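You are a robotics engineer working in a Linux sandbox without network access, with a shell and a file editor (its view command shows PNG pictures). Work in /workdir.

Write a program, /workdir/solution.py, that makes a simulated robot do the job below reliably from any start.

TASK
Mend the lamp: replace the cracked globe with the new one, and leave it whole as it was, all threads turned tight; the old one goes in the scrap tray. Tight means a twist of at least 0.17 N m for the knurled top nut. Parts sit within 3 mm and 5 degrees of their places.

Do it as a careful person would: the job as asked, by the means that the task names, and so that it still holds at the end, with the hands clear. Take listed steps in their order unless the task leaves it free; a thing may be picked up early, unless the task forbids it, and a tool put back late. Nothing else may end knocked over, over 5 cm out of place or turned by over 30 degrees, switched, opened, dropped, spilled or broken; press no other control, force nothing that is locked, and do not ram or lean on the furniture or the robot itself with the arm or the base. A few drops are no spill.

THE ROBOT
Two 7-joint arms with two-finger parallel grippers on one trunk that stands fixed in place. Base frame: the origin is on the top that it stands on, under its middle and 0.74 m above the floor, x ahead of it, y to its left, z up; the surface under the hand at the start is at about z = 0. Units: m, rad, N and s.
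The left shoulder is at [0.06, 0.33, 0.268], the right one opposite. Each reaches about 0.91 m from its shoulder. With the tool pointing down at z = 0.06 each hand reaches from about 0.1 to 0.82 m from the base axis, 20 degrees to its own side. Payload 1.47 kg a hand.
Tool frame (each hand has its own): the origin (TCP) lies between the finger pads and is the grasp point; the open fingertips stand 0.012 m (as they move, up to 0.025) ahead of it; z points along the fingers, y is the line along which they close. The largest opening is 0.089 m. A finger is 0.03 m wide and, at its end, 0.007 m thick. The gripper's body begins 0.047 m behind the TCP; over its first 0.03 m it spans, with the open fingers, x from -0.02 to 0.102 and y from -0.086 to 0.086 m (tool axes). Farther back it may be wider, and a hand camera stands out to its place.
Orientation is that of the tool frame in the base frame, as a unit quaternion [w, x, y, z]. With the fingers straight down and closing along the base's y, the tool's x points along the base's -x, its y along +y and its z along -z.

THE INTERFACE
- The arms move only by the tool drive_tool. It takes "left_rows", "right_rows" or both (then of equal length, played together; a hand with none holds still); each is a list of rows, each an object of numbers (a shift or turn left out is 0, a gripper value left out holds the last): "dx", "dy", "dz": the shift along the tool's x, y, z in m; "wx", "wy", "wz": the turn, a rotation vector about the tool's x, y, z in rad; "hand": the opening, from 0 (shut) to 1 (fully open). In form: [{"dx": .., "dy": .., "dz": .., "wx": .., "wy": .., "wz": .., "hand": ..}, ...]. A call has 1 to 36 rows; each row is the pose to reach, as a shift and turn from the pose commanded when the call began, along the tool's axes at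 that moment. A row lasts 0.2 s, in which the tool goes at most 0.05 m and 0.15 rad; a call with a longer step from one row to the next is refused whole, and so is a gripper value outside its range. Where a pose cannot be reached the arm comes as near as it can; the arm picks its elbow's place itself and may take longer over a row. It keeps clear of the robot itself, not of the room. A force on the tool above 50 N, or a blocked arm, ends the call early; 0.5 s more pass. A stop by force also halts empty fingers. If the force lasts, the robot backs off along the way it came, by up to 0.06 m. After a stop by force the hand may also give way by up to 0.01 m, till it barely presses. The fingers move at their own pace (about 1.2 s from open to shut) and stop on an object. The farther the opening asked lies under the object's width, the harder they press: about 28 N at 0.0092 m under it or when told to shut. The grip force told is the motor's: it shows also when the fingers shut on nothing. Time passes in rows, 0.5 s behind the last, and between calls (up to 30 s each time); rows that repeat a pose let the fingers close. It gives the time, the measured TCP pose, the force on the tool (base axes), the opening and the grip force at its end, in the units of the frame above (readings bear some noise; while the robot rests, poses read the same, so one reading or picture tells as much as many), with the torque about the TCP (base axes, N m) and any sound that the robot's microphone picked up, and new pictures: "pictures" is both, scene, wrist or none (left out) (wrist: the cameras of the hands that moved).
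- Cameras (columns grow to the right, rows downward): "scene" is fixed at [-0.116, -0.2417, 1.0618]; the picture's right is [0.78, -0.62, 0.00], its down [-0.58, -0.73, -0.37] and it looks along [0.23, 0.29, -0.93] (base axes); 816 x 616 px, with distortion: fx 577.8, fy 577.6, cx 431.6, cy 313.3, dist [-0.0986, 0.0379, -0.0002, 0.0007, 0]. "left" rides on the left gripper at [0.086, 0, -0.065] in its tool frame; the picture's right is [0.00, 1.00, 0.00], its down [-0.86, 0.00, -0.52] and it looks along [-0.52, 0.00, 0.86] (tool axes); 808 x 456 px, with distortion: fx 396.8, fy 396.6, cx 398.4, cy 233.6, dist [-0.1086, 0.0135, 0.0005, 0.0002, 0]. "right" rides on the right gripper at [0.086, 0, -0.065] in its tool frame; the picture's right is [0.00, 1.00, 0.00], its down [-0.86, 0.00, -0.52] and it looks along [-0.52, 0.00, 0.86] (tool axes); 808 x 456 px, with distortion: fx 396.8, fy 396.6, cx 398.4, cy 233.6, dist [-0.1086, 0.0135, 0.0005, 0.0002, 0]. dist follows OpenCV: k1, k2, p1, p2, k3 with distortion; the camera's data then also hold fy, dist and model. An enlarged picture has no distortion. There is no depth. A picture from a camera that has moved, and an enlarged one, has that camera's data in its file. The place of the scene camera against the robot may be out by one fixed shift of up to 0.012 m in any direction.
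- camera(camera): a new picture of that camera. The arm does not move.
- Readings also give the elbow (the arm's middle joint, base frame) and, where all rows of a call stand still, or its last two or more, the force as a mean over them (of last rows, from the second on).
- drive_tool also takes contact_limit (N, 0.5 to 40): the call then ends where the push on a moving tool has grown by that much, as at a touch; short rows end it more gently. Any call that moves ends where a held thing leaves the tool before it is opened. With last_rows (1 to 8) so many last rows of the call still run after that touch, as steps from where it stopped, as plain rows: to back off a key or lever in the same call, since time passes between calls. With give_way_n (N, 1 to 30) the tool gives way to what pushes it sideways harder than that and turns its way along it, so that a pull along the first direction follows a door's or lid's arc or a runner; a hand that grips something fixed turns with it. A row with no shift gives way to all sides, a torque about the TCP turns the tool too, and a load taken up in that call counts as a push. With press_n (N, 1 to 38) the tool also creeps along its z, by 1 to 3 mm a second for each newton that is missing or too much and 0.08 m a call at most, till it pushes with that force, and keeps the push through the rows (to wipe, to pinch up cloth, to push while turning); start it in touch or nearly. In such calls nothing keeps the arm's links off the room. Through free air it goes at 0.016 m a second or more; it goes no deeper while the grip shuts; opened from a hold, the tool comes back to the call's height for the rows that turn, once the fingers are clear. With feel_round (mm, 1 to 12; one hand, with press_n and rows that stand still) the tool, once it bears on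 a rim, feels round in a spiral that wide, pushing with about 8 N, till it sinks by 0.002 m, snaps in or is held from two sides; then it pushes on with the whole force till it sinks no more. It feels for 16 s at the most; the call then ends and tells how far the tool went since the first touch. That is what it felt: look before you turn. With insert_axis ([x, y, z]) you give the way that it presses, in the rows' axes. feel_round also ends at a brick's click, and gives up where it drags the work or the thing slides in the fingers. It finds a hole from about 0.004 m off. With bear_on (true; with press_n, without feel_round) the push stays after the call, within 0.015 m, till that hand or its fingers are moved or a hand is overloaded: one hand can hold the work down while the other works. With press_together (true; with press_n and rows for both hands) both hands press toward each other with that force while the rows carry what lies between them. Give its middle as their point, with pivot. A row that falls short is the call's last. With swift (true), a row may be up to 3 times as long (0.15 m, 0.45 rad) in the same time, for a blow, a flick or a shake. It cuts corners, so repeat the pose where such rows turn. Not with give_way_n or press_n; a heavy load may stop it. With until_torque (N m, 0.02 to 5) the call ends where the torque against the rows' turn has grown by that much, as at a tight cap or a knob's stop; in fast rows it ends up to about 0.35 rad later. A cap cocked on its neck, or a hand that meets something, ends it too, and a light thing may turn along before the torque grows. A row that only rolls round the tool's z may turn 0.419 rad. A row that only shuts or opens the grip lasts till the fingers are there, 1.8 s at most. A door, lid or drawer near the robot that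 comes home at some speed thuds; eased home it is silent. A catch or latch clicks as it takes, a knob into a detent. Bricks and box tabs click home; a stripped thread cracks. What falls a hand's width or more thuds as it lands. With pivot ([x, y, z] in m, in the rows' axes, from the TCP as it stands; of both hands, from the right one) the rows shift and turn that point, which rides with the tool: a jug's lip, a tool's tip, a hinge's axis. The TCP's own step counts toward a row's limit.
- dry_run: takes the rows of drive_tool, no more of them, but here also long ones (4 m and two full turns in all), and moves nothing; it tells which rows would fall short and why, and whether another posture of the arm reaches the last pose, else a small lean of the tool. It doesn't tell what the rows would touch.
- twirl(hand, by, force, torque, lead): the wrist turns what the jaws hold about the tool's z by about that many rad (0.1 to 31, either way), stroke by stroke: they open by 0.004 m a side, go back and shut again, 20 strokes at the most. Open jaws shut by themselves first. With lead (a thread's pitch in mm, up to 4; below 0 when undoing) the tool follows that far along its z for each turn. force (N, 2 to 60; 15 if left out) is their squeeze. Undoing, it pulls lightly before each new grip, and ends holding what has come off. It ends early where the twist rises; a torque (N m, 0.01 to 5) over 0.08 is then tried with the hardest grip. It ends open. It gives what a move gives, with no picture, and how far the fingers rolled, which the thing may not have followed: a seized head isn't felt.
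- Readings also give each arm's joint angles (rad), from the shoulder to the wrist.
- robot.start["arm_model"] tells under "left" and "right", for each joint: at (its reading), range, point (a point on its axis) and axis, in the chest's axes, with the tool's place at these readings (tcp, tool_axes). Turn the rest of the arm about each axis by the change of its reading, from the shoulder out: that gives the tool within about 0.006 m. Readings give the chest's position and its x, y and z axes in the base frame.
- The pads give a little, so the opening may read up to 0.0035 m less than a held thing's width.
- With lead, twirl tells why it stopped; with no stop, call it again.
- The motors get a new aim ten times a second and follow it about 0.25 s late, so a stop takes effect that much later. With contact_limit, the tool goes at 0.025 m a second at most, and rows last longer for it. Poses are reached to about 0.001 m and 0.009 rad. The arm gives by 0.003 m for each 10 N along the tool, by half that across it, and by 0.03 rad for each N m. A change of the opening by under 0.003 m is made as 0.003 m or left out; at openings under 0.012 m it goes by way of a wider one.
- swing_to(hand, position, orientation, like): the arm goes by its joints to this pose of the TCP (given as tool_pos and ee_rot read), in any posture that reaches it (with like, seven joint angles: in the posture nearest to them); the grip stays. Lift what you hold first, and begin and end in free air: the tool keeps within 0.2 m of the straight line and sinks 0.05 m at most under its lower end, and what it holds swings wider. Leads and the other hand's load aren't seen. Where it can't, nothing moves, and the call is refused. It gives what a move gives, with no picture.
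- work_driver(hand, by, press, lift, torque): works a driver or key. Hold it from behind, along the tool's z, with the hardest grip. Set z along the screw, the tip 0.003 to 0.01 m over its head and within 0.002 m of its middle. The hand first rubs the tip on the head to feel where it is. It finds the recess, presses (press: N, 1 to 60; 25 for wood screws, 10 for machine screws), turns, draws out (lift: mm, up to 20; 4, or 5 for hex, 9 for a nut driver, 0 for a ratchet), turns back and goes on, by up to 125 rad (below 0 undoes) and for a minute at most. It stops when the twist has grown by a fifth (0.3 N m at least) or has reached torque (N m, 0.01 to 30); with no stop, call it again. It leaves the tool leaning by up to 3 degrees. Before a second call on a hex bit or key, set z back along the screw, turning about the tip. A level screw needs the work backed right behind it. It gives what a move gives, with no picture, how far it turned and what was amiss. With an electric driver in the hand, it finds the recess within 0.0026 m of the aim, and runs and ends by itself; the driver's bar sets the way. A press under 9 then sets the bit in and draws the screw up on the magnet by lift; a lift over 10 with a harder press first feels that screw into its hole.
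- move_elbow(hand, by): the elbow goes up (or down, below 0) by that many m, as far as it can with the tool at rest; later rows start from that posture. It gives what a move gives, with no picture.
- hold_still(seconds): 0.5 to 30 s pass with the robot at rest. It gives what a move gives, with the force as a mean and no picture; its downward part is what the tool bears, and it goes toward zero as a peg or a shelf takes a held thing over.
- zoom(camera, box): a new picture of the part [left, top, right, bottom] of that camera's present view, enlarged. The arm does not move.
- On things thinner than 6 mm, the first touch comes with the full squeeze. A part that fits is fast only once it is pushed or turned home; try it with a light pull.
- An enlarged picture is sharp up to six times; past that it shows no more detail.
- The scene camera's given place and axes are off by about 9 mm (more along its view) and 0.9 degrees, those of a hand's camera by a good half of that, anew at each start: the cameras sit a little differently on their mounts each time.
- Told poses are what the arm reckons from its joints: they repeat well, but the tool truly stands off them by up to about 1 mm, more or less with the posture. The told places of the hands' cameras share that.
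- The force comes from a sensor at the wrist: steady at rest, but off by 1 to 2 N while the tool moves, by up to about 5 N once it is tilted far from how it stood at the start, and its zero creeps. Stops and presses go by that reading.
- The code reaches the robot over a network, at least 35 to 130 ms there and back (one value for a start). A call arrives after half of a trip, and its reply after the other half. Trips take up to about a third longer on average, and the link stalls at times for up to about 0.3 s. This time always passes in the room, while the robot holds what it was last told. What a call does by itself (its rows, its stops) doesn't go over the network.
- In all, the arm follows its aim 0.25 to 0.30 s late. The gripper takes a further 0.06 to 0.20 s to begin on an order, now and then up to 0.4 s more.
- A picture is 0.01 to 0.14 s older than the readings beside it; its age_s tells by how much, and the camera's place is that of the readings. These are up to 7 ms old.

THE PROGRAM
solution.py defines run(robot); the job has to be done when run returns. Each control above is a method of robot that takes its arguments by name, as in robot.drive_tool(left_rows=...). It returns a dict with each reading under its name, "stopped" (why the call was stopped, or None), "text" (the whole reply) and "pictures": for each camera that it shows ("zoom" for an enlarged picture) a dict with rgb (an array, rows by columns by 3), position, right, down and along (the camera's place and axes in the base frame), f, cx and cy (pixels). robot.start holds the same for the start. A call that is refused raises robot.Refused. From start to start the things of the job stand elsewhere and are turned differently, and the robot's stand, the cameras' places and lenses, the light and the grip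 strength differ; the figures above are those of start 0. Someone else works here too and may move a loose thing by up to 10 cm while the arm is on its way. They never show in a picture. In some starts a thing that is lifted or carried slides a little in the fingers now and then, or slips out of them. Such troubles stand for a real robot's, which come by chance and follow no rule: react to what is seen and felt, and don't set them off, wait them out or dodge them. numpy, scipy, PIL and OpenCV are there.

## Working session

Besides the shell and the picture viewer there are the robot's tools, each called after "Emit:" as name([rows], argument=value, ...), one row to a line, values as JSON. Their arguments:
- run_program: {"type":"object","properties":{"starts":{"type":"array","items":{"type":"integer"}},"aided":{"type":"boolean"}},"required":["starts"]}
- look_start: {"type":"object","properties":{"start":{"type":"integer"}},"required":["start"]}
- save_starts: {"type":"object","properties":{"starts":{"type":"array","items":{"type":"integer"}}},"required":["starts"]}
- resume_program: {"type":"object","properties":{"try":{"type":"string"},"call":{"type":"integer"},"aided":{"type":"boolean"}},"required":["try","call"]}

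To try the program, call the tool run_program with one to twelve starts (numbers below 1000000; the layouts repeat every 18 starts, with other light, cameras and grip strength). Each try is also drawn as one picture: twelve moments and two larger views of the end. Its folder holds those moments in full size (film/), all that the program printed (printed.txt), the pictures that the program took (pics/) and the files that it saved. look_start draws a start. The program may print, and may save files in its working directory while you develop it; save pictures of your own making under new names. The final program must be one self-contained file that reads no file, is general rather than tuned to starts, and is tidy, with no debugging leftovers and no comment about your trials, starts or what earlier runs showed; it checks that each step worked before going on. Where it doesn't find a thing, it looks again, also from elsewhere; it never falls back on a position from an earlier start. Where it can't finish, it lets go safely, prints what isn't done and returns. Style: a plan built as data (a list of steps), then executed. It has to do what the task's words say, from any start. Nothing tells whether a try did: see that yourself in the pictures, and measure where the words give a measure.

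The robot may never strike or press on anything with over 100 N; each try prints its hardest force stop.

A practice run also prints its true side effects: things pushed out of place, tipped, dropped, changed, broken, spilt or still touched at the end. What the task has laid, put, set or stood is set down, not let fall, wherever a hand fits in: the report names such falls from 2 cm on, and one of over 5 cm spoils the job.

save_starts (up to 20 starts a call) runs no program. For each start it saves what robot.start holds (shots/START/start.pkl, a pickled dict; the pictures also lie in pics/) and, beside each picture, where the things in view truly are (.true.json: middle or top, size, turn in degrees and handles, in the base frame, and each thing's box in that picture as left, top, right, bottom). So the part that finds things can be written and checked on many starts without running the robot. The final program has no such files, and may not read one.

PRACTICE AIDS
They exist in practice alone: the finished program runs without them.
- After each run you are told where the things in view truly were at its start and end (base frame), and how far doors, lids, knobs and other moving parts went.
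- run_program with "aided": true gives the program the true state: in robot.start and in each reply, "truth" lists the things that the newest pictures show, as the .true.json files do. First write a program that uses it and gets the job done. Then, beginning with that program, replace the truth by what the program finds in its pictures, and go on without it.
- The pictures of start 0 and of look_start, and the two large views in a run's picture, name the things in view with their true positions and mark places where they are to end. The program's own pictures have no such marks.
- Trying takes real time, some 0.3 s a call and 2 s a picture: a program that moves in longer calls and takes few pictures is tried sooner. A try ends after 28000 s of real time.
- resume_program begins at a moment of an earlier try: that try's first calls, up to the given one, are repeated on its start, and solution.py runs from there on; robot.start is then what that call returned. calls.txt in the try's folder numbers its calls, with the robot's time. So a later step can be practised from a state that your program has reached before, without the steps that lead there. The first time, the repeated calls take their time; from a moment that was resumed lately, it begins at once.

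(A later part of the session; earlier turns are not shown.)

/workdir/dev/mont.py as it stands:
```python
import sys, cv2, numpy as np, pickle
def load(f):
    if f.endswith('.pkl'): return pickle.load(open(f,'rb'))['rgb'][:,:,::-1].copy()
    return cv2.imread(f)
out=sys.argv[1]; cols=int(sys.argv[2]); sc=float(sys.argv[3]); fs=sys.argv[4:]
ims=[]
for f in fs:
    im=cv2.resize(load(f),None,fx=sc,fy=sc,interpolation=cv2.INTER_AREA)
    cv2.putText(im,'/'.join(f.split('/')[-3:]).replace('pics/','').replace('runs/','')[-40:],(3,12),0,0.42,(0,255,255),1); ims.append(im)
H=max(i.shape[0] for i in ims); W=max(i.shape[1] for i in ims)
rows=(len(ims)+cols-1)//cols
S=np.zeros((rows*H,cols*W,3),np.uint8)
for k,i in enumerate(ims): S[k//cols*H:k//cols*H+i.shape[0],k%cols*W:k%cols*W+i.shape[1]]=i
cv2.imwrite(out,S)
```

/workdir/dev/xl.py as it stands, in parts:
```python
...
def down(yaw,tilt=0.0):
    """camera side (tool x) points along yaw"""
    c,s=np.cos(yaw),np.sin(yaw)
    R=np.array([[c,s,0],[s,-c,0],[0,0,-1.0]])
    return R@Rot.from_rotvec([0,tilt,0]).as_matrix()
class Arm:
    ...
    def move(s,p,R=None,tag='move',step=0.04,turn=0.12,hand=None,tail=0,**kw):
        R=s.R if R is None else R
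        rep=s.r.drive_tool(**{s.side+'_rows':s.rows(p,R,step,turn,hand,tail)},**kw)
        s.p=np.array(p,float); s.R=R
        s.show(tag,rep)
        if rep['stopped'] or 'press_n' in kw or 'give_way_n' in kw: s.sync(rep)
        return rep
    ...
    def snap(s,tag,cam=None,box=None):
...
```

Emit:
resume_program(try="009_start2", call=182, aided=true)

```text
start 2: the program ran to its end; ended at 353 s after 89 calls; force stops 0; side effects: lamp nut is still touched; picture: runs/010_start2/film.png
truly, at the start (base frame, m): new globe middle [0.407, 0.001, 0.04], turned 32.0 degrees; lamp shade middle [0.438, -0.198, 0.179], turned 135.0 degrees; vent cowl middle [0.438, -0.198, 0.207], turned 135.0 degrees; knurled top nut middle [0.438, -0.198, 0.224], turned 135.0 degrees; cracked globe middle [0.438, -0.198, 0.134], turned 135.0 degrees; scrap tray top [0.587, -0.428, 0.004], turned 137.0 degrees; lamp leaflet middle [0.31, -0.516, 0.133], turned 133.0 degrees; lamp tank middle [0.438, -0.198, 0.112], turned 135.0 degrees; scrap tray middle [0.587, -0.428, 0.02], turned 137.0 degrees
truly, at the end (base frame, m): new globe middle [0.437, -0.198, 0.134], turned 142.0 degrees; lamp shade middle [0.438, -0.197, 0.179], turned -119.0 degrees; vent cowl middle [0.438, -0.198, 0.207], turned -120.0 degrees; knurled top nut middle [0.438, -0.197, 0.229], turned -35.0 degrees; cracked globe middle [0.587, -0.428, 0.044], turned 135.0 degrees; scrap tray top [0.587, -0.428, 0.004], turned 137.0 degrees; lamp tank middle [0.438, -0.197, 0.112], turned -109.0 degrees; scrap tray middle [0.587, -0.428, 0.02], turned 137.0 degrees; lamp leaflet middle [0.312, -0.514, 0.133], turned 132.0 degrees
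45] [-0.2, 0.4, -0.4] [-0.08, -0.02, 0.01] 0.0528 [('cowl', [0.52, -0.07, 0.007], 133.0, 0), ('tank', [0.439, -0.198, 0.112], 136.0, 0)] 
cowl off 3 seat 0.2241 316.5 [0.4401, -0.1958, 0.2474] [-1.0, 0.1, -0.1] [-0.11, -0.02, 0.0] 0.0528 [('cowl', [0.44, -0.196, 0.23], 133.0, 0), ('tank', [0.439, -0.198, 0.112], 136.0, 0)] stopped in row 3 (right hand):
cowl off 2 seat 0.2241 319.4 [0.4402, -0.1969, 0.247] [-0.3, 0.6, -0.9] [-0.09, -0.05, 0.0] 0.0528 [('cowl', [0.44, -0.197, 0.23], 133.0, 0), ('tank', [0.439, -0.198, 0.112], 136.0, 0)] stopped in row 4 (right hand):
cowl off 1 seat 0.2241 323.5 [0.4387, -0.1966, 0.2244] [-0.5, 0.3, 0.1] [-0.08, -0.03, 0.01] 0.0528 [('cowl', [0.439, -0.197, 0.207], 133.0, 0), ('tank', [0.439, -0.198, 0.112], 136.0, 0)] stopped in row 8 (right hand):
grip 324.8 [0.4387, -0.1966, 0.2243] [-0.3, 0.7, -0.6] [-0.1, -0.04, 0.0] 0.0709 [('cowl', [0.439, -0.197, 0.207], 133.0, 0), ('tank', [0.439, -0.198, 0.112], 136.0, 0)] 
up 326.0 [0.4379, -0.1974, 0.2903] [-0.2, 0.6, -0.6] [-0.09, -0.03, 0.01] 0.0709 [('cowl', [0.439, -0.197, 0.207], 133.0, 0), ('tank', [0.439, -0.198, 0.112], 136.0, 0)] 
grip 332.4 [0.3408, -0.0506, 0.0262] [-0.7, 0.6, -0.4] [-0.08, -0.11, 0.01] 0.0231 [('nut', [0.34, -0.051, 0.01], 87.0, 0), ('tank', [0.439, -0.198, 0.112], 136.0, 0)] 
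nut off 3 seat 0.2475 338.8 [0.4405, -0.1955, 0.2501] [-0.9, -0.6, -0.8] [-0.05, -0.05, 0.0] 0.0231 [('nut', [0.44, -0.196, 0.233], 87.0, 0), ('tank', [0.439, -0.198, 0.112], 136.0, 0)] stopped in row 3 (right hand):
nut off 2 seat 0.2475 341.9 [0.4406, -0.1966, 0.2495] [-0.6, 0.4, -0.7] [-0.06, -0.09, 0.0] 0.0231 [('nut', [0.44, -0.197, 0.233], 87.0, 0), ('tank', [0.439, -0.198, 0.112], 136.0, 0)] stopped in row 3 (right hand):
nut off 1 seat 0.2475 345.0 [0.4396, -0.1973, 0.2467] [1.9, 0.8, -0.8] [-0.07, -0.07, -0.01] 0.0231 [('nut', [0.439, -0.198, 0.23], 87.0, 0), ('tank', [0.439, -0.198, 0.112], 136.0, 0)] stopped in row 3 (right hand):
back 347.6 [0.4381, -0.1971, 0.245] [-1.1, -0.5, 1.2] [-0.14, -0.02, -0.05] 0.0237 [('nut', [0.439, -0.198, 0.23], -156.0, 0), ('tank', [0.439, -0.198, 0.112], -109.0, 0)] 
on 351.3 [0.4386, -0.198, 0.2445] [-2.0, -2.5, 3.6] [-0.14, -0.02, 0.03] 0.0231 [('nut', [0.439, -0.197, 0.229], -36.0, 0), ('tank', [0.439, -0.198, 0.112], -109.0, 0)] 
pull 353.3 [0.4378, -0.1976, 0.2442] [-1.8, -0.8, -1.9] [-0.06, 0.03, 0.02] 0.0231 [('nut', [0.438, -0.197, 0.229], -35.0, 0), ('tank', [0.438, -0.197, 0.112], -109.0, 0)] stopped in row 7 (right hand):
```

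```bash
cd /workdir && cat $(ls -d runs/* | tail -1)/printed.txt | sed "s/[(),' ]\+/ /g" | cut -c1-200 | head -12; tail -2 $(ls -d runs/* | tail -1)/calls.txt
```

```text
grip 262.7 [0.4073 0.0007 0.0875] [-0.2 0.5 -0.2] [-0.07 -0.03 -0.01] 0.0564 [ new [0.407 0.0 0.04] 33.0 0 tank [0.439 -0.198 0.112] 136.0 0 ] 
new off 3 seat 0.1820 271.1 [0.4401 -0.1959 0.1819] [-0.4 -0.1 -0.3] [-0.1 -0.07 -0.01] 0.0564 [ new [0.439 -0.197 0.134] 33.0 1 tank [0.439 -0.198 0.112] 136.0 0 ] stopped in row 6 right hand :
grip 272.5 [0.4401 -0.196 0.1819] [-0.6 0.5 -0.8] [-0.07 -0.08 0.0] 0.0888 [ new [0.439 -0.197 0.134] 33.0 0 tank [0.439 -0.198 0.112] 136.0 0 ] 
up 274.3 [0.4387 -0.1983 0.3302] [0.1 0.5 -0.5] [-0.08 0.02 0.0] 0.0888 [ new [0.439 -0.197 0.134] 33.0 0 tank [0.439 -0.198 0.112] 136.0 0 ] 
grip 281.8 [0.2698 0.0495 0.0531] [-0.4 0.4 -0.3] [0.02 -0.11 0.02] 0.0432 [ shade [0.27 0.05 0.022] 134.0 0 tank [0.439 -0.198 0.112] 136.0 0 ] 
shade off 3 seat 0.2097 290.3 [0.4406 -0.1958 0.2371] [-1.5 -0.7 -0.5] [-0.12 0.0 0.0] 0.0432 [ shade [0.441 -0.196 0.205] 134.0 0 tank [0.439 -0.198 0.112] 136.0 0 ] stopped in row 10 right hand 
shade off 2 seat 0.2097 294.9 [0.4398 -0.1961 0.2361] [-0.9 -0.8 -0.7] [-0.08 -0.01 0.0] 0.0432 [ shade [0.44 -0.196 0.204] 134.0 0 tank [0.439 -0.198 0.112] 136.0 0 ] stopped in row 11 right hand 
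shade off 1 seat 0.2097 300.8 [0.4392 -0.197 0.2102] [-0.6 0.2 -0.1] [-0.06 -0.04 0.01] 0.0432 [ shade [0.439 -0.197 0.179] 134.0 0 tank [0.439 -0.198 0.112] 136.0 0 ] stopped in row 16 right hand 
grip 302.2 [0.4392 -0.197 0.2101] [-0.2 0.5 -0.6] [-0.07 -0.02 0.0] 0.0636 [ shade [0.439 -0.197 0.179] 134.0 0 tank [0.439 -0.198 0.112] 136.0 0 ] 
up 303.6 [0.4385 -0.1988 0.31] [-0.2 0.5 -0.9] [-0.07 -0.02 0.0] 0.0636 [ shade [0.439 -0.197 0.179] 134.0 0 tank [0.439 -0.198 0.112] 136.0 0 ] 
grip 310.3 [0.5198 -0.0697 0.0245] [-0.2 0.4 -0.4] [-0.08 -0.02 0.01] 0.0528 [ cowl [0.52 -0.07 0.007] 133.0 0 tank [0.439 -0.198 0.112] 136.0 0 ] 
cowl off 3 seat 0.2241 316.5 [0.4401 -0.1958 0.2474] [-1.0 0.1 -0.1] [-0.11 -0.02 0.0] 0.0528 [ cowl [0.44 -0.196 0.23] 133.0 0 tank [0.439 -0.198 0.112] 136.0 0 ] stopped in row 3 right hand :
270 351.3 s drive_tool
271 353.3 s drive_tool
```

```bash
cd /workdir && tail -16 runs/010_start2/calls.txt | tr '\n' ';'; cat > dev/ex8.py <<'E'
def T(rep,n):
    for t in rep.get('truth') or []:
        if n in t['name'] and 'centre' in t: return t
def run(robot):
    a=Arm(robot,'right',[])
    L=np.array([0.4387,-0.198,0]); Y=np.radians(19)
    def brief(tag,rep):
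        if tag!='move': print(tag,rep['right_tool_pos'],rep['right_ft_force'],rep['right_ft_torque'],rep['right_grip_width'],[(t['centre'],t['yaw'],t['tilt']) for n in ('nut','tank') for t in [T(rep,n)] if t],(rep['stopped'] or '')[:30],[l for l in rep['text'].split('\n') if 'sound' in l or 'click' in l])
    a.show=brief
    a.snap('x')
    a.move(L+[0,0,0.255],down(Y),step=0.02)
    rep=a.move(L+[0,0,0.243],step=0.002,contact_limit=3,tag='down')
    def turn(n,step,**kw):
        for i in range(n):
            rep=robot.drive_tool(right_rows=[{'wz':step/2},{'wz':step}],**kw); brief('%s %s'%(step,kw),rep)
    turn(4,-0.2,press_n=4)
    turn(6,0.4,press_n=4)
    turn(8,-0.4,press_n=5)
    rep=robot.drive_tool(right_rows=[{'dz':-0.001*i} for i in range(1,8)],contact_limit=8); brief('pull',rep)
E
cat dev/xl.py dev/ex8.py > solution.py
```

```text
256 336.1 s drive_tool;257 336.2 s camera;258 336.3 s zoom;259 337.4 s drive_tool;260 337.4 s camera;261 337.5 s zoom;262 338.8 s drive_tool;263 339.6 s drive_tool;264 340.4 s drive_tool;265 341.9 s drive_tool;266 342.7 s drive_tool;267 343.5 s drive_tool;268 345.0 s drive_tool;269 347.6 s drive_tool;270 351.3 s drive_tool;271 353.3 s drive_tool;
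```

Emit:
resume_program(try="010_start2", call=256, aided=true)

```text
start 2: the program ran to its end; ended at 360 s after 22 calls; force stops 0; side effects: lamp nut is still touched; picture: runs/011_start2/film.png
truly, at the start (base frame, m): new globe middle [0.407, 0.001, 0.04], turned 32.0 degrees; lamp shade middle [0.438, -0.198, 0.179], turned 135.0 degrees; vent cowl middle [0.438, -0.198, 0.207], turned 135.0 degrees; knurled top nut middle [0.438, -0.198, 0.224], turned 135.0 degrees; cracked globe middle [0.438, -0.198, 0.134], turned 135.0 degrees; scrap tray top [0.587, -0.428, 0.004], turned 137.0 degrees; lamp leaflet middle [0.31, -0.516, 0.133], turned 133.0 degrees; lamp tank middle [0.438, -0.198, 0.112], turned 135.0 degrees; scrap tray middle [0.587, -0.428, 0.02], turned 137.0 degrees
truly, at the end (base frame, m): new globe middle [0.438, -0.198, 0.134], turned 74.0 degrees; lamp shade middle [0.439, -0.198, 0.179], turned 174.0 degrees; vent cowl middle [0.438, -0.198, 0.207], turned 173.0 degrees; knurled top nut middle [0.439, -0.199, 0.235], turned 177.0 degrees; cracked globe middle [0.587, -0.428, 0.044], turned 135.0 degrees; scrap tray top [0.587, -0.428, 0.004], turned 137.0 degrees; lamp tank middle [0.439, -0.199, 0.112], turned 177.0 degrees; scrap tray middle [0.587, -0.428, 0.02], turned 137.0 degrees; lamp leaflet middle [0.312, -0.514, 0.133], turned 132.0 degrees
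)]  []
0.4 {'press_n': 4} [0.4392, -0.1982, 0.2463] [-0.3, 0.3, 3.3] [-0.1, -0.06, 0.02] 0.0231 [([0.439, -0.199, 0.229], 108.0, 0), ([0.439, -0.199, 0.112], 177.0, 0)]  []
0.4 {'press_n': 4} [0.4395, -0.1986, 0.246] [-1.1, -2.2, 3.8] [-0.13, -0.1, 0.03] 0.0231 [([0.439, -0.199, 0.229], 85.0, 0), ([0.439, -0.199, 0.112], 177.0, 0)]  []
0.4 {'press_n': 4} [0.4396, -0.1987, 0.246] [-0.5, -2.5, 3.4] [-0.1, -0.07, 0.02] 0.0231 [([0.439, -0.199, 0.229], 62.0, 0), ([0.439, -0.199, 0.112], 177.0, 0)]  []
0.4 {'press_n': 4} [0.4396, -0.1993, 0.2459] [-0.4, -1.7, 3.4] [-0.06, -0.03, 0.03] 0.0231 [([0.439, -0.199, 0.229], 39.0, 0), ([0.439, -0.199, 0.112], 177.0, 0)]  []
0.4 {'press_n': 4} [0.4394, -0.1996, 0.2458] [-1.2, -1.2, 2.6] [-0.07, -0.07, 0.02] 0.0231 [([0.439, -0.199, 0.229], 16.0, 0), ([0.439, -0.199, 0.112], 177.0, 0)]  []
0.4 {'press_n': 4} [0.4389, -0.1996, 0.2458] [-0.6, -2.2, 3.3] [-0.33, -0.02, -0.02] 0.0231 [([0.439, -0.199, 0.229], -7.0, 0), ([0.439, -0.199, 0.112], 177.0, 0)]  []
-0.4 {'press_n': 5} [0.4393, -0.1994, 0.2459] [-1.4, -2.3, 5.3] [-0.07, 0.0, -0.02] 0.0231 [([0.439, -0.199, 0.229], 16.0, 0), ([0.439, -0.199, 0.112], 177.0, 0)]  []
-0.4 {'press_n': 5} [0.4394, -0.1992, 0.246] [-1.6, -1.5, 5.3] [-0.09, -0.02, -0.02] 0.0231 [([0.439, -0.199, 0.229], 39.0, 0), ([0.439, -0.199, 0.112], 177.0, 0)]  []
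-0.4 {'press_n': 5} [0.4392, -0.199, 0.2459] [0.8, -1.8, 4.2] [-0.09, -0.01, -0.03] 0.0231 [([0.439, -0.199, 0.229], 62.0, 0), ([0.439, -0.199, 0.112], 177.0, 0)]  []
-0.4 {'press_n': 5} [0.4392, -0.1988, 0.246] [2.0, 0.5, 2.1] [-0.05, -0.05, -0.02] 0.0231 [([0.439, -0.199, 0.229], 85.0, 0), ([0.439, -0.199, 0.112], 177.0, 0)]  []
-0.4 {'press_n': 5} [0.4391, -0.1985, 0.246] [-0.8, -0.2, 5.2] [-0.08, 0.02, -0.01] 0.0231 [([0.439, -0.199, 0.229], 108.0, 0), ([0.439, -0.199, 0.112], 177.0, 0)]  []
-0.4 {'press_n': 5} [0.4391, -0.1978, 0.2461] [-0.7, -0.2, 5.5] [-0.08, -0.03, -0.01] 0.0231 [([0.439, -0.199, 0.23], 131.0, 0), ([0.439, -0.199, 0.112], 177.0, 0)]  []
-0.4 {'press_n': 5} [0.439, -0.1976, 0.2461] [-1.8, -0.9, 5.0] [-0.06, -0.06, -0.01] 0.0231 [([0.439, -0.199, 0.23], 154.0, 0), ([0.439, -0.199, 0.112], 177.0, 0)]  []
-0.4 {'press_n': 5} [0.4386, -0.1977, 0.2461] [-1.8, -1.4, 5.3] [-0.03, -0.02, -0.01] 0.0231 [([0.439, -0.199, 0.23], 177.0, 0), ([0.439, -0.199, 0.112], 177.0, 0)]  []
pull [0.4388, -0.1982, 0.2513] [-0.4, 0.4, -1.4] [-0.07, -0.07, 0.0] 0.0231 [([0.439, -0.199, 0.235], 177.0, 0), ([0.439, -0.199, 0.112], 177.0, 0)]  []
```

```bash
cd /workdir && cat $(ls -d runs/* | tail -1)/printed.txt | sed "s/[(),' ]\+/ /g" | cut -c1-200 | head -4; R=runs/010_start2; python3 dev/mont.py dev/m.png 3 0.66 $R/*bare_side_z.pkl $R/*new_table.pkl $R/*new_held.pkl $R/*new_near.pkl $R/*new_placed.pkl $R/*shade_near.pkl $R/*cowl_near.pkl $R/*nut_held.pkl $R/*nut_near.pkl
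```

```text
down [0.4399 -0.1977 0.2467] [1.1 1.6 -0.7] [-0.08 -0.12 -0.02] 0.0231 [ [0.439 -0.198 0.23] 87.0 0 [0.439 -0.198 0.112] 136.0 0 ] stopped in row 7 right hand : []
-0.2 { press_n : 4} [0.4396 -0.1982 0.2466] [-2.3 -1.3 7.4] [-0.11 0.0 -0.22] 0.0231 [ [0.439 -0.199 0.23] 97.0 0 [0.439 -0.199 0.112] 144.0 0 ] []
-0.2 { press_n : 4} [0.4388 -0.1977 0.2465] [-1.0 0.2 2.6] [-0.03 -0.06 -0.23] 0.0231 [ [0.438 -0.199 0.23] 107.0 0 [0.438 -0.199 0.112] 155.0 0 ] []
-0.2 { press_n : 4} [0.4391 -0.1975 0.2464] [-0.6 -0.2 4.8] [-0.09 0.0 -0.28] 0.0231 [ [0.439 -0.198 0.23] 119.0 0 [0.439 -0.198 0.112] 166.0 0 ] []
```

View /workdir/dev/m.png

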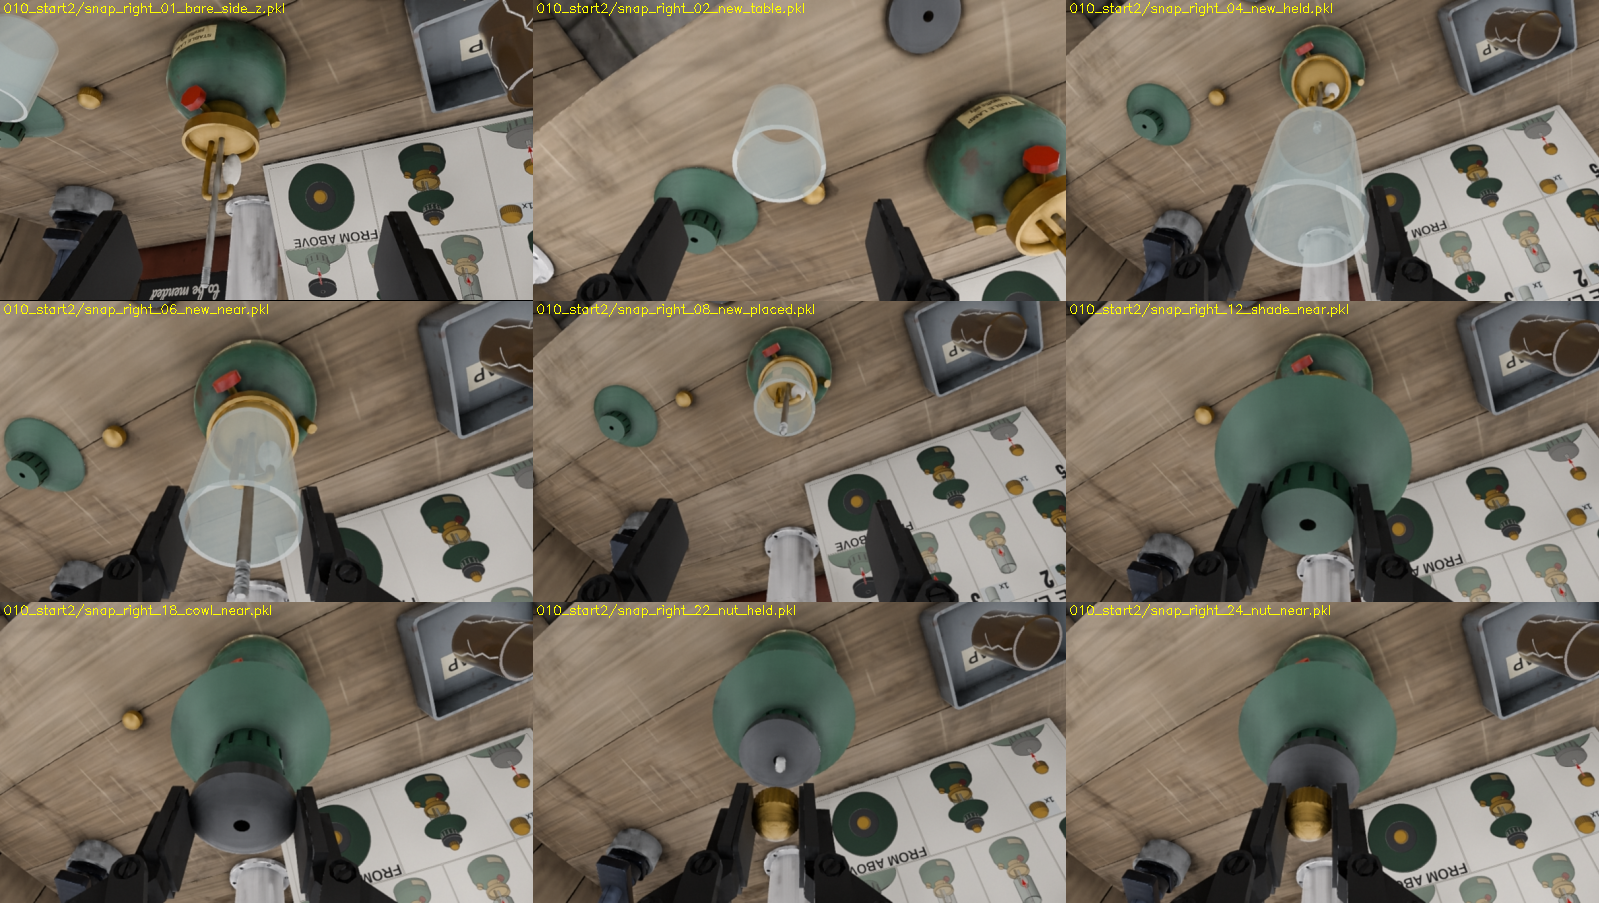

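```bash
cd /workdir; ls; ls dev runs; cat dev/xl.py
```

```text
dev
pics
runs
shots
solution.py
start0
dev:
ba0.py
ex1.py
ex2.py
ex3.py
ex4.py
ex5.py
ex6.py
ex7.py
ex8.py
k1.py
m.png
m2.png
mont.py
rect.py
sheet0.png
sheet1.png
sheet2.png
summ.py
xl.py

runs:
002_start1
003_start2
004_start2
005_start2
006_start2
007_start2
008_start2
009_start2
010_start2
011_start2
import numpy as np, pickle, time
from scipy.spatial.transform import Rotation as Rot
def q2R(q): return Rot.from_quat([q[1],q[2],q[3],q[0]]).as_matrix()
def R2q(R):
    x,y,z,w=Rot.from_matrix(R).as_quat(); return [float(w),float(x),float(y),float(z)]
def down(yaw,tilt=0.0):
    """camera side (tool x) points along yaw"""
    c,s=np.cos(yaw),np.sin(yaw)
    R=np.array([[c,s,0],[s,-c,0],[0,0,-1.0]])
    return R@Rot.from_rotvec([0,tilt,0]).as_matrix()
class Arm:
    def __init__(s,robot,side,log):
        s.r=robot; s.side=side; s.last=robot.start; s.sync(robot.start); s.log=log; s.n=0
    def sync(s,rep):
        s.p=np.array(rep[s.side+'_tool_pos'],float); s.R=q2R(rep[s.side+'_ee_rot'])
    def show(s,tag,rep):
        sd=s.side; s.last=rep
        R=q2R(rep[sd+'_ee_rot'])
        print(f"[{tag}] t={rep['time']} p={rep[sd+'_tool_pos']} dp={np.round((np.array(rep[sd+'_tool_pos'])-s.p)*1e3,1)} dR={np.round(Rot.from_matrix(R@s.R.T).as_rotvec(),4)} F={rep[sd+'_ft_force']} T={rep[sd+'_ft_torque']} w={rep[sd+'_grip_width']} g={rep[sd+'_gripper_force']} q={rep[sd+'_joint angles']} stop={rep['stopped']}")
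        extra=[l for l in rep['text'].split('\n') if not l.startswith(('left_','right_','chest','time','pictures'))]
        if extra: print('    >>',extra)
    def rows(s,p,R,step=0.04,turn=0.12,hand=None,tail=0):
        d=s.R.T@(np.array(p)-s.p); w=Rot.from_matrix(s.R.T@R).as_rotvec()
        n=int(max(1,np.ceil(np.linalg.norm(d)/step),np.ceil(np.linalg.norm(w)/turn)))
        out=[]
        for k in list(range(1,n+1))+[n]*tail:
            a=k/n
            row=dict(zip(['dx','dy','dz','wx','wy','wz'],map(float,np.r_[d*a,w*a])))
            if hand is not None: row['hand']=hand
            out.append(row)
        return out
    def move(s,p,R=None,tag='move',step=0.04,turn=0.12,hand=None,tail=0,**kw):
        R=s.R if R is None else R
        rep=s.r.drive_tool(**{s.side+'_rows':s.rows(p,R,step,turn,hand,tail)},**kw)
        s.p=np.array(p,float); s.R=R
        s.show(tag,rep)
        if rep['stopped'] or 'press_n' in kw or 'give_way_n' in kw: s.sync(rep)
        return rep
    def grip(s,hand,tag='grip'):
        rep=s.r.drive_tool(**{s.side+'_rows':[{'hand':hand}]}); s.show(tag,rep); return rep
    def snap(s,tag,cam=None,box=None):
        cam=cam or s.side
        rep=s.r.camera(camera=cam) if box is None else s.r.zoom(camera=cam,box=box)
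        pic=list(rep['pictures'].values())[0]
        d=dict(pic); d['tag']=tag; d['cam']=cam; d['box']=box
        for k in ['tool_pos','ee_rot','grip_width','joint angles']: d[k]=rep.get(s.side+'_'+k, s.last[s.side+'_'+k])
        d['truth']=rep.get('truth')
        pickle.dump(d,open(f'snap_{s.side}_{s.n:02d}_{tag}.pkl','wb')); s.n+=1
        return d
def tr(rep,names=None):
    for t in rep.get('truth') or []:
        if names is None or any(n in t['name'] for n in names): print('      T',t['name'],t.get('centre',t.get('top')),t.get('yaw'),t.get('tilt'),t.get('foot_top_z'),{k:v for k,v in t.items() if k not in('name','centre','top','yaw','tilt','foot_top_z','size','box')})
class Kin:
    def __init__(s,start,side):
        m=start['arm_model'][side]
        C=np.array(start['chest axes'],float).T; c=np.array(start['chest position'],float)
        s.at=np.array(m['at']); s.lim=np.array(m['range'])
        s.pt=np.array(m['point'])@C.T+c; s.ax=np.array(m['axis'])@C.T; s.ax/=np.linalg.norm(s.ax,axis=1)[:,None]
        s.tcp=C@np.array(m['tcp'])+c; s.R0=C@np.array(m['tool_axes']).T
        s.base=s.pt[0]
    def fk(s,q):
        R=np.eye(3); t=np.zeros(3); P=[];A=[]
        for i in range(7):
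            P.append(R@s.pt[i]+t); A.append(R@s.ax[i])
            Ri=Rot.from_rotvec(s.ax[i]*(q[i]-s.at[i])).as_matrix()
            t=t+R@(s.pt[i]-Ri@s.pt[i]); R=R@Ri
        return R@s.tcp+t,R@s.R0,np.array(P),np.array(A)
    def ik(s,p,R,q3=0.0):
        az=np.arctan2(p[1]-s.base[1],p[0]-s.base[0]); sg=s.ax[0][2]
        q=np.array([sg*az,-0.3,q3,2.0,0,1.3,0.0])
        _,R1,_,A=s.fk(q)
        q[6]=np.sign(A[6][2])*((np.arctan2(R[1,0],R[0,0])-np.arctan2(R1[1,0],R1[0,0])+np.pi)%(2*np.pi)-np.pi)
        idx=[0,1,3,4,5,6]
        for it in range(60):
            p1,R1,P,A=s.fk(q)
            e=np.r_[p-p1,0.3*Rot.from_matrix(R@R1.T).as_rotvec()]
            if np.linalg.norm(e)<1e-5: break
            J=np.vstack([np.cross(A,p1-P).T,0.3*A.T])[:,idx]
            dq=np.linalg.solve(J.T@J+1e-5*np.eye(6),J.T@e)
            q[idx]+=dq*min(1,0.4/np.abs(dq).max())
        return q,np.linalg.norm(e)
def proj(pic,X):
    X=np.asarray(X,float)-pic['position']
    z=X@pic['along']; x=X@pic['right']/z; y=X@pic['down']/z
    if 'dist' in pic:
        k1,k2,p1,p2,k3=pic['dist']; r2=x*x+y*y; f=1+r2*(k1+r2*(k2+r2*k3))
        x,y=x*f+2*p1*x*y+p2*(r2+2*x*x),y*f+p1*(r2+2*y*y)+2*p2*x*y
    return np.stack([pic['cx']+pic['f']*x,pic['cy']+pic.get('fy',pic['f'])*y],-1)
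def swing(a,k,p,R,q3=0.0,tag='swing',like=None):
    q=k.ik(np.array(p),R,q3)[0] if like is None else like
    rep=a.r.swing_to(hand=a.side,position=[float(x) for x in p],orientation=R2q(R),like=[float(x) for x in q])
    a.p=np.array(p,float); a.R=R; print('   like',np.round(q,3)); a.show(tag,rep); return rep
```

```bash
cd /workdir; cat dev/ex8.py; cat dev/ex7.py; cat dev/mont.py; ls runs/009_start2 runs/010_start2 runs/005_start2
```

```text
def T(rep,n):
    for t in rep.get('truth') or []:
        if n in t['name'] and 'centre' in t: return t
def run(robot):
    a=Arm(robot,'right',[])
    L=np.array([0.4387,-0.198,0]); Y=np.radians(19)
    def brief(tag,rep):
        if tag!='move': print(tag,rep['right_tool_pos'],rep['right_ft_force'],rep['right_ft_torque'],rep['right_grip_width'],[(t['centre'],t['yaw'],t['tilt']) for n in ('nut','tank') for t in [T(rep,n)] if t],(rep['stopped'] or '')[:30],[l for l in rep['text'].split('\n') if 'sound' in l or 'click' in l])
    a.show=brief
    a.snap('x')
    a.move(L+[0,0,0.255],down(Y),step=0.02)
    rep=a.move(L+[0,0,0.243],step=0.002,contact_limit=3,tag='down')
    def turn(n,step,**kw):
        for i in range(n):
            rep=robot.drive_tool(right_rows=[{'wz':step/2},{'wz':step}],**kw); brief('%s %s'%(step,kw),rep)
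    turn(4,-0.2,press_n=4)
    turn(6,0.4,press_n=4)
    turn(8,-0.4,press_n=5)
    rep=robot.drive_tool(right_rows=[{'dz':-0.001*i} for i in range(1,8)],contact_limit=8); brief('pull',rep)
def T(rep,n):
    for t in rep.get('truth') or []:
        if n in t['name'] and 'centre' in t: return t
def run(robot):
    a=Arm(robot,'right',[]); k=Kin(robot.start,'right') if 'arm_model' in robot.start else None
    L=np.array([0.4385,-0.198,0]); Y=np.radians(19)
    def brief(tag,rep):
        if tag!='move': print(tag,rep['time'],rep['right_tool_pos'],rep['right_ft_force'],rep['right_ft_torque'],rep['right_grip_width'],[(n,t['centre'],t['yaw'],t['tilt']) for n in a.names for t in [T(rep,n)] if t],(rep['stopped'] or '')[:30])
    a.show=brief; a.names=('tank',)
    def shots(tag):
        a.snap(tag); a.snap(tag+'_z',box=[200,60,560,400])
    a.move(L+[0.15,0,0.30],down(Y,0)); a.move(L+[0.15,0,0.20],down(Y,-0.75)); shots('bare_side'); a.move(L+[0.15,0,0.30],down(Y,0))
    a.move(L+[0,0,0.34],down(Y))
    for n,P,zt,zb,op,high,first in [('new',[0.407,0.001,0],0.088,0.094,1.0,0.33,0.02),('shade',[0.2696,0.0494,0],0.0527,0.157,0.72,0.31,0.06),('cowl',[0.5202,-0.07,0],0.0241,0.2,0.8,0.29,0.028),('nut',[0.3402,-0.0507,0],0.027,0.2205,0.5,0.28,0.007)]:
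        P=np.array(P); a.names=(n,'tank')
        a.move(P+[0,0,high],down(Y),hand=op); a.move(P+[0,0,zt+0.05]); 
        if n=='new': shots('new_table')
        a.move(P+[0,0,zt],step=0.02); a.grip(0.0)
        a.move(P+[0,0,high]); a.move(L+[0,0,high]); shots(n+'_held')
        seat=zt+zb
        for off in [0.003,0.002,0.001,0.0]:
            O=L+[off*0.6,off*0.8,0]
            a.move(O+[0,0,seat+first],step=0.02)
            if off==0.003: shots(n+'_near')
            rep=a.move(O+[0,0,seat-0.003],step=0.004,contact_limit=3,tag='%s off %.0f seat %.4f'%(n,off*1e3,seat))
            if rep['right_tool_pos'][2]<seat+0.0015: break
            a.move(np.r_[a.p[:2],seat+first],step=0.02)
        if n=='nut': break
        a.grip(op); a.move(L+[0,0,high],step=0.03,tag='up'); shots(n+'_placed')
    rep=robot.drive_tool(right_rows=[{}]*3+[{'wz':-0.3*i} for i in range(1,8)],press_n=4); brief('back',rep)
    rep=robot.drive_tool(right_rows=[{}]+[{'wz':0.3*i} for i in range(1,15)],press_n=4,until_torque=0.08); brief('on',rep)
    rep=robot.drive_tool(right_rows=[{'dz':-0.001*i} for i in range(1,8)],contact_limit=6); brief('pull',rep)
import sys, cv2, numpy as np, pickle
def load(f):
    if f.endswith('.pkl'): return pickle.load(open(f,'rb'))['rgb'][:,:,::-1].copy()
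    return cv2.imread(f)
out=sys.argv[1]; cols=int(sys.argv[2]); sc=float(sys.argv[3]); fs=sys.argv[4:]
ims=[]
for f in fs:
    im=cv2.resize(load(f),None,fx=sc,fy=sc,interpolation=cv2.INTER_AREA)
    cv2.putText(im,'/'.join(f.split('/')[-3:]).replace('pics/','').replace('runs/','')[-40:],(3,12),0,0.42,(0,255,255),1); ims.append(im)
H=max(i.shape[0] for i in ims); W=max(i.shape[1] for i in ims)
rows=(len(ims)+cols-1)//cols
S=np.zeros((rows*H,cols*W,3),np.uint8)
for k,i in enumerate(ims): S[k//cols*H:k//cols*H+i.shape[0],k%cols*W:k%cols*W+i.shape[1]]=i
cv2.imwrite(out,S)
runs/005_start2:
calls.txt
film
film.png
pics
printed.txt
snap_right_00_c0.pkl
snap_right_01_c.pkl
snap_right_02_c.pkl
snap_right_03_c.pkl
snap_right_04_c.pkl
snap_right_05_c.pkl
snap_right_06_c.pkl
snap_right_07_c.pkl
snap_right_08_c.pkl
snap_right_09_x.pkl
solution.py

runs/009_start2:
calls.txt
film
film.png
pics
printed.txt
snap_right_00_x.pkl
snap_right_01_nut_held.pkl
snap_right_02_nut_held_z.pkl
snap_right_03_nut_table1.pkl
snap_right_04_nut_table1_z.pkl
snap_right_05_nut_table2.pkl
snap_right_06_nut_table2_z.pkl
snap_right_07_cowl_on.pkl
snap_right_08_cowl_on_z.pkl
snap_right_09_cowl_grip.pkl
snap_right_10_cowl_grip_z.pkl
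snap_right_11_cowl_held.pkl
snap_right_12_cowl_held_z.pkl
snap_right_13_cowl_table1.pkl
snap_right_14_cowl_table1_z.pkl
snap_right_15_cowl_table2.pkl
snap_right_16_cowl_table2_z.pkl
snap_right_17_shade_on.pkl
snap_right_18_shade_on_z.pkl
snap_right_19_shade_grip.pkl
snap_right_20_shade_grip_z.pkl
snap_right_21_shade_held.pkl
snap_right_22_shade_held_z.pkl
snap_right_23_shade_table1.pkl
snap_right_24_shade_table1_z.pkl
snap_right_25_shade_table2.pkl
snap_right_26_shade_table2_z.pkl
snap_right_27_globe_on.pkl
snap_right_28_globe_on_z.pkl
snap_right_29_globe_on2.pkl
snap_right_30_globe_on2_z.pkl
snap_right_31_globe_grip.pkl
snap_right_32_globe_grip_z.pkl
snap_right_33_globe_held.pkl
snap_right_34_globe_held_z.pkl
snap_right_35_old_table1.pkl
snap_right_36_old_table1_z.pkl
snap_right_37_old_table2.pkl
snap_right_38_old_table2_z.pkl
snap_right_39_bare.pkl
snap_right_40_bare_z.pkl
snap_right_41_bare2.pkl
snap_right_42_bare2_z.pkl
snap_right_43_bare_side.pkl
snap_right_44_bare_side_z.pkl
snap_right_45_scene.pkl
solution.py

runs/010_start2:
calls.txt
film
film.png
pics
printed.txt
snap_right_00_bare_side.pkl
snap_right_01_bare_side_z.pkl
snap_right_02_new_table.pkl
snap_right_03_new_table_z.pkl
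snap_right_04_new_held.pkl
snap_right_05_new_held_z.pkl
snap_right_06_new_near.pkl
snap_right_07_new_near_z.pkl
snap_right_08_new_placed.pkl
snap_right_09_new_placed_z.pkl
snap_right_10_shade_held.pkl
snap_right_11_shade_held_z.pkl
snap_right_12_shade_near.pkl
snap_right_13_shade_near_z.pkl
snap_right_14_shade_placed.pkl
snap_right_15_shade_placed_z.pkl
snap_right_16_cowl_held.pkl
snap_right_17_cowl_held_z.pkl
snap_right_18_cowl_near.pkl
snap_right_19_cowl_near_z.pkl
snap_right_20_cowl_placed.pkl
snap_right_21_cowl_placed_z.pkl
snap_right_22_nut_held.pkl
snap_right_23_nut_held_z.pkl
snap_right_24_nut_near.pkl
snap_right_25_nut_near_z.pkl
solution.py
```

```bash
cd /workdir; python3 dev/mont.py dev/m.png 3 0.6 runs/005_start2/snap_right_0[0-8]*.pkl; python3 dev/mont.py dev/m2.png 4 0.5 $(ls runs/009_start2/snap*.pkl | grep -v _z.pkl | grep -v scene)
```

```text
(no output)
```

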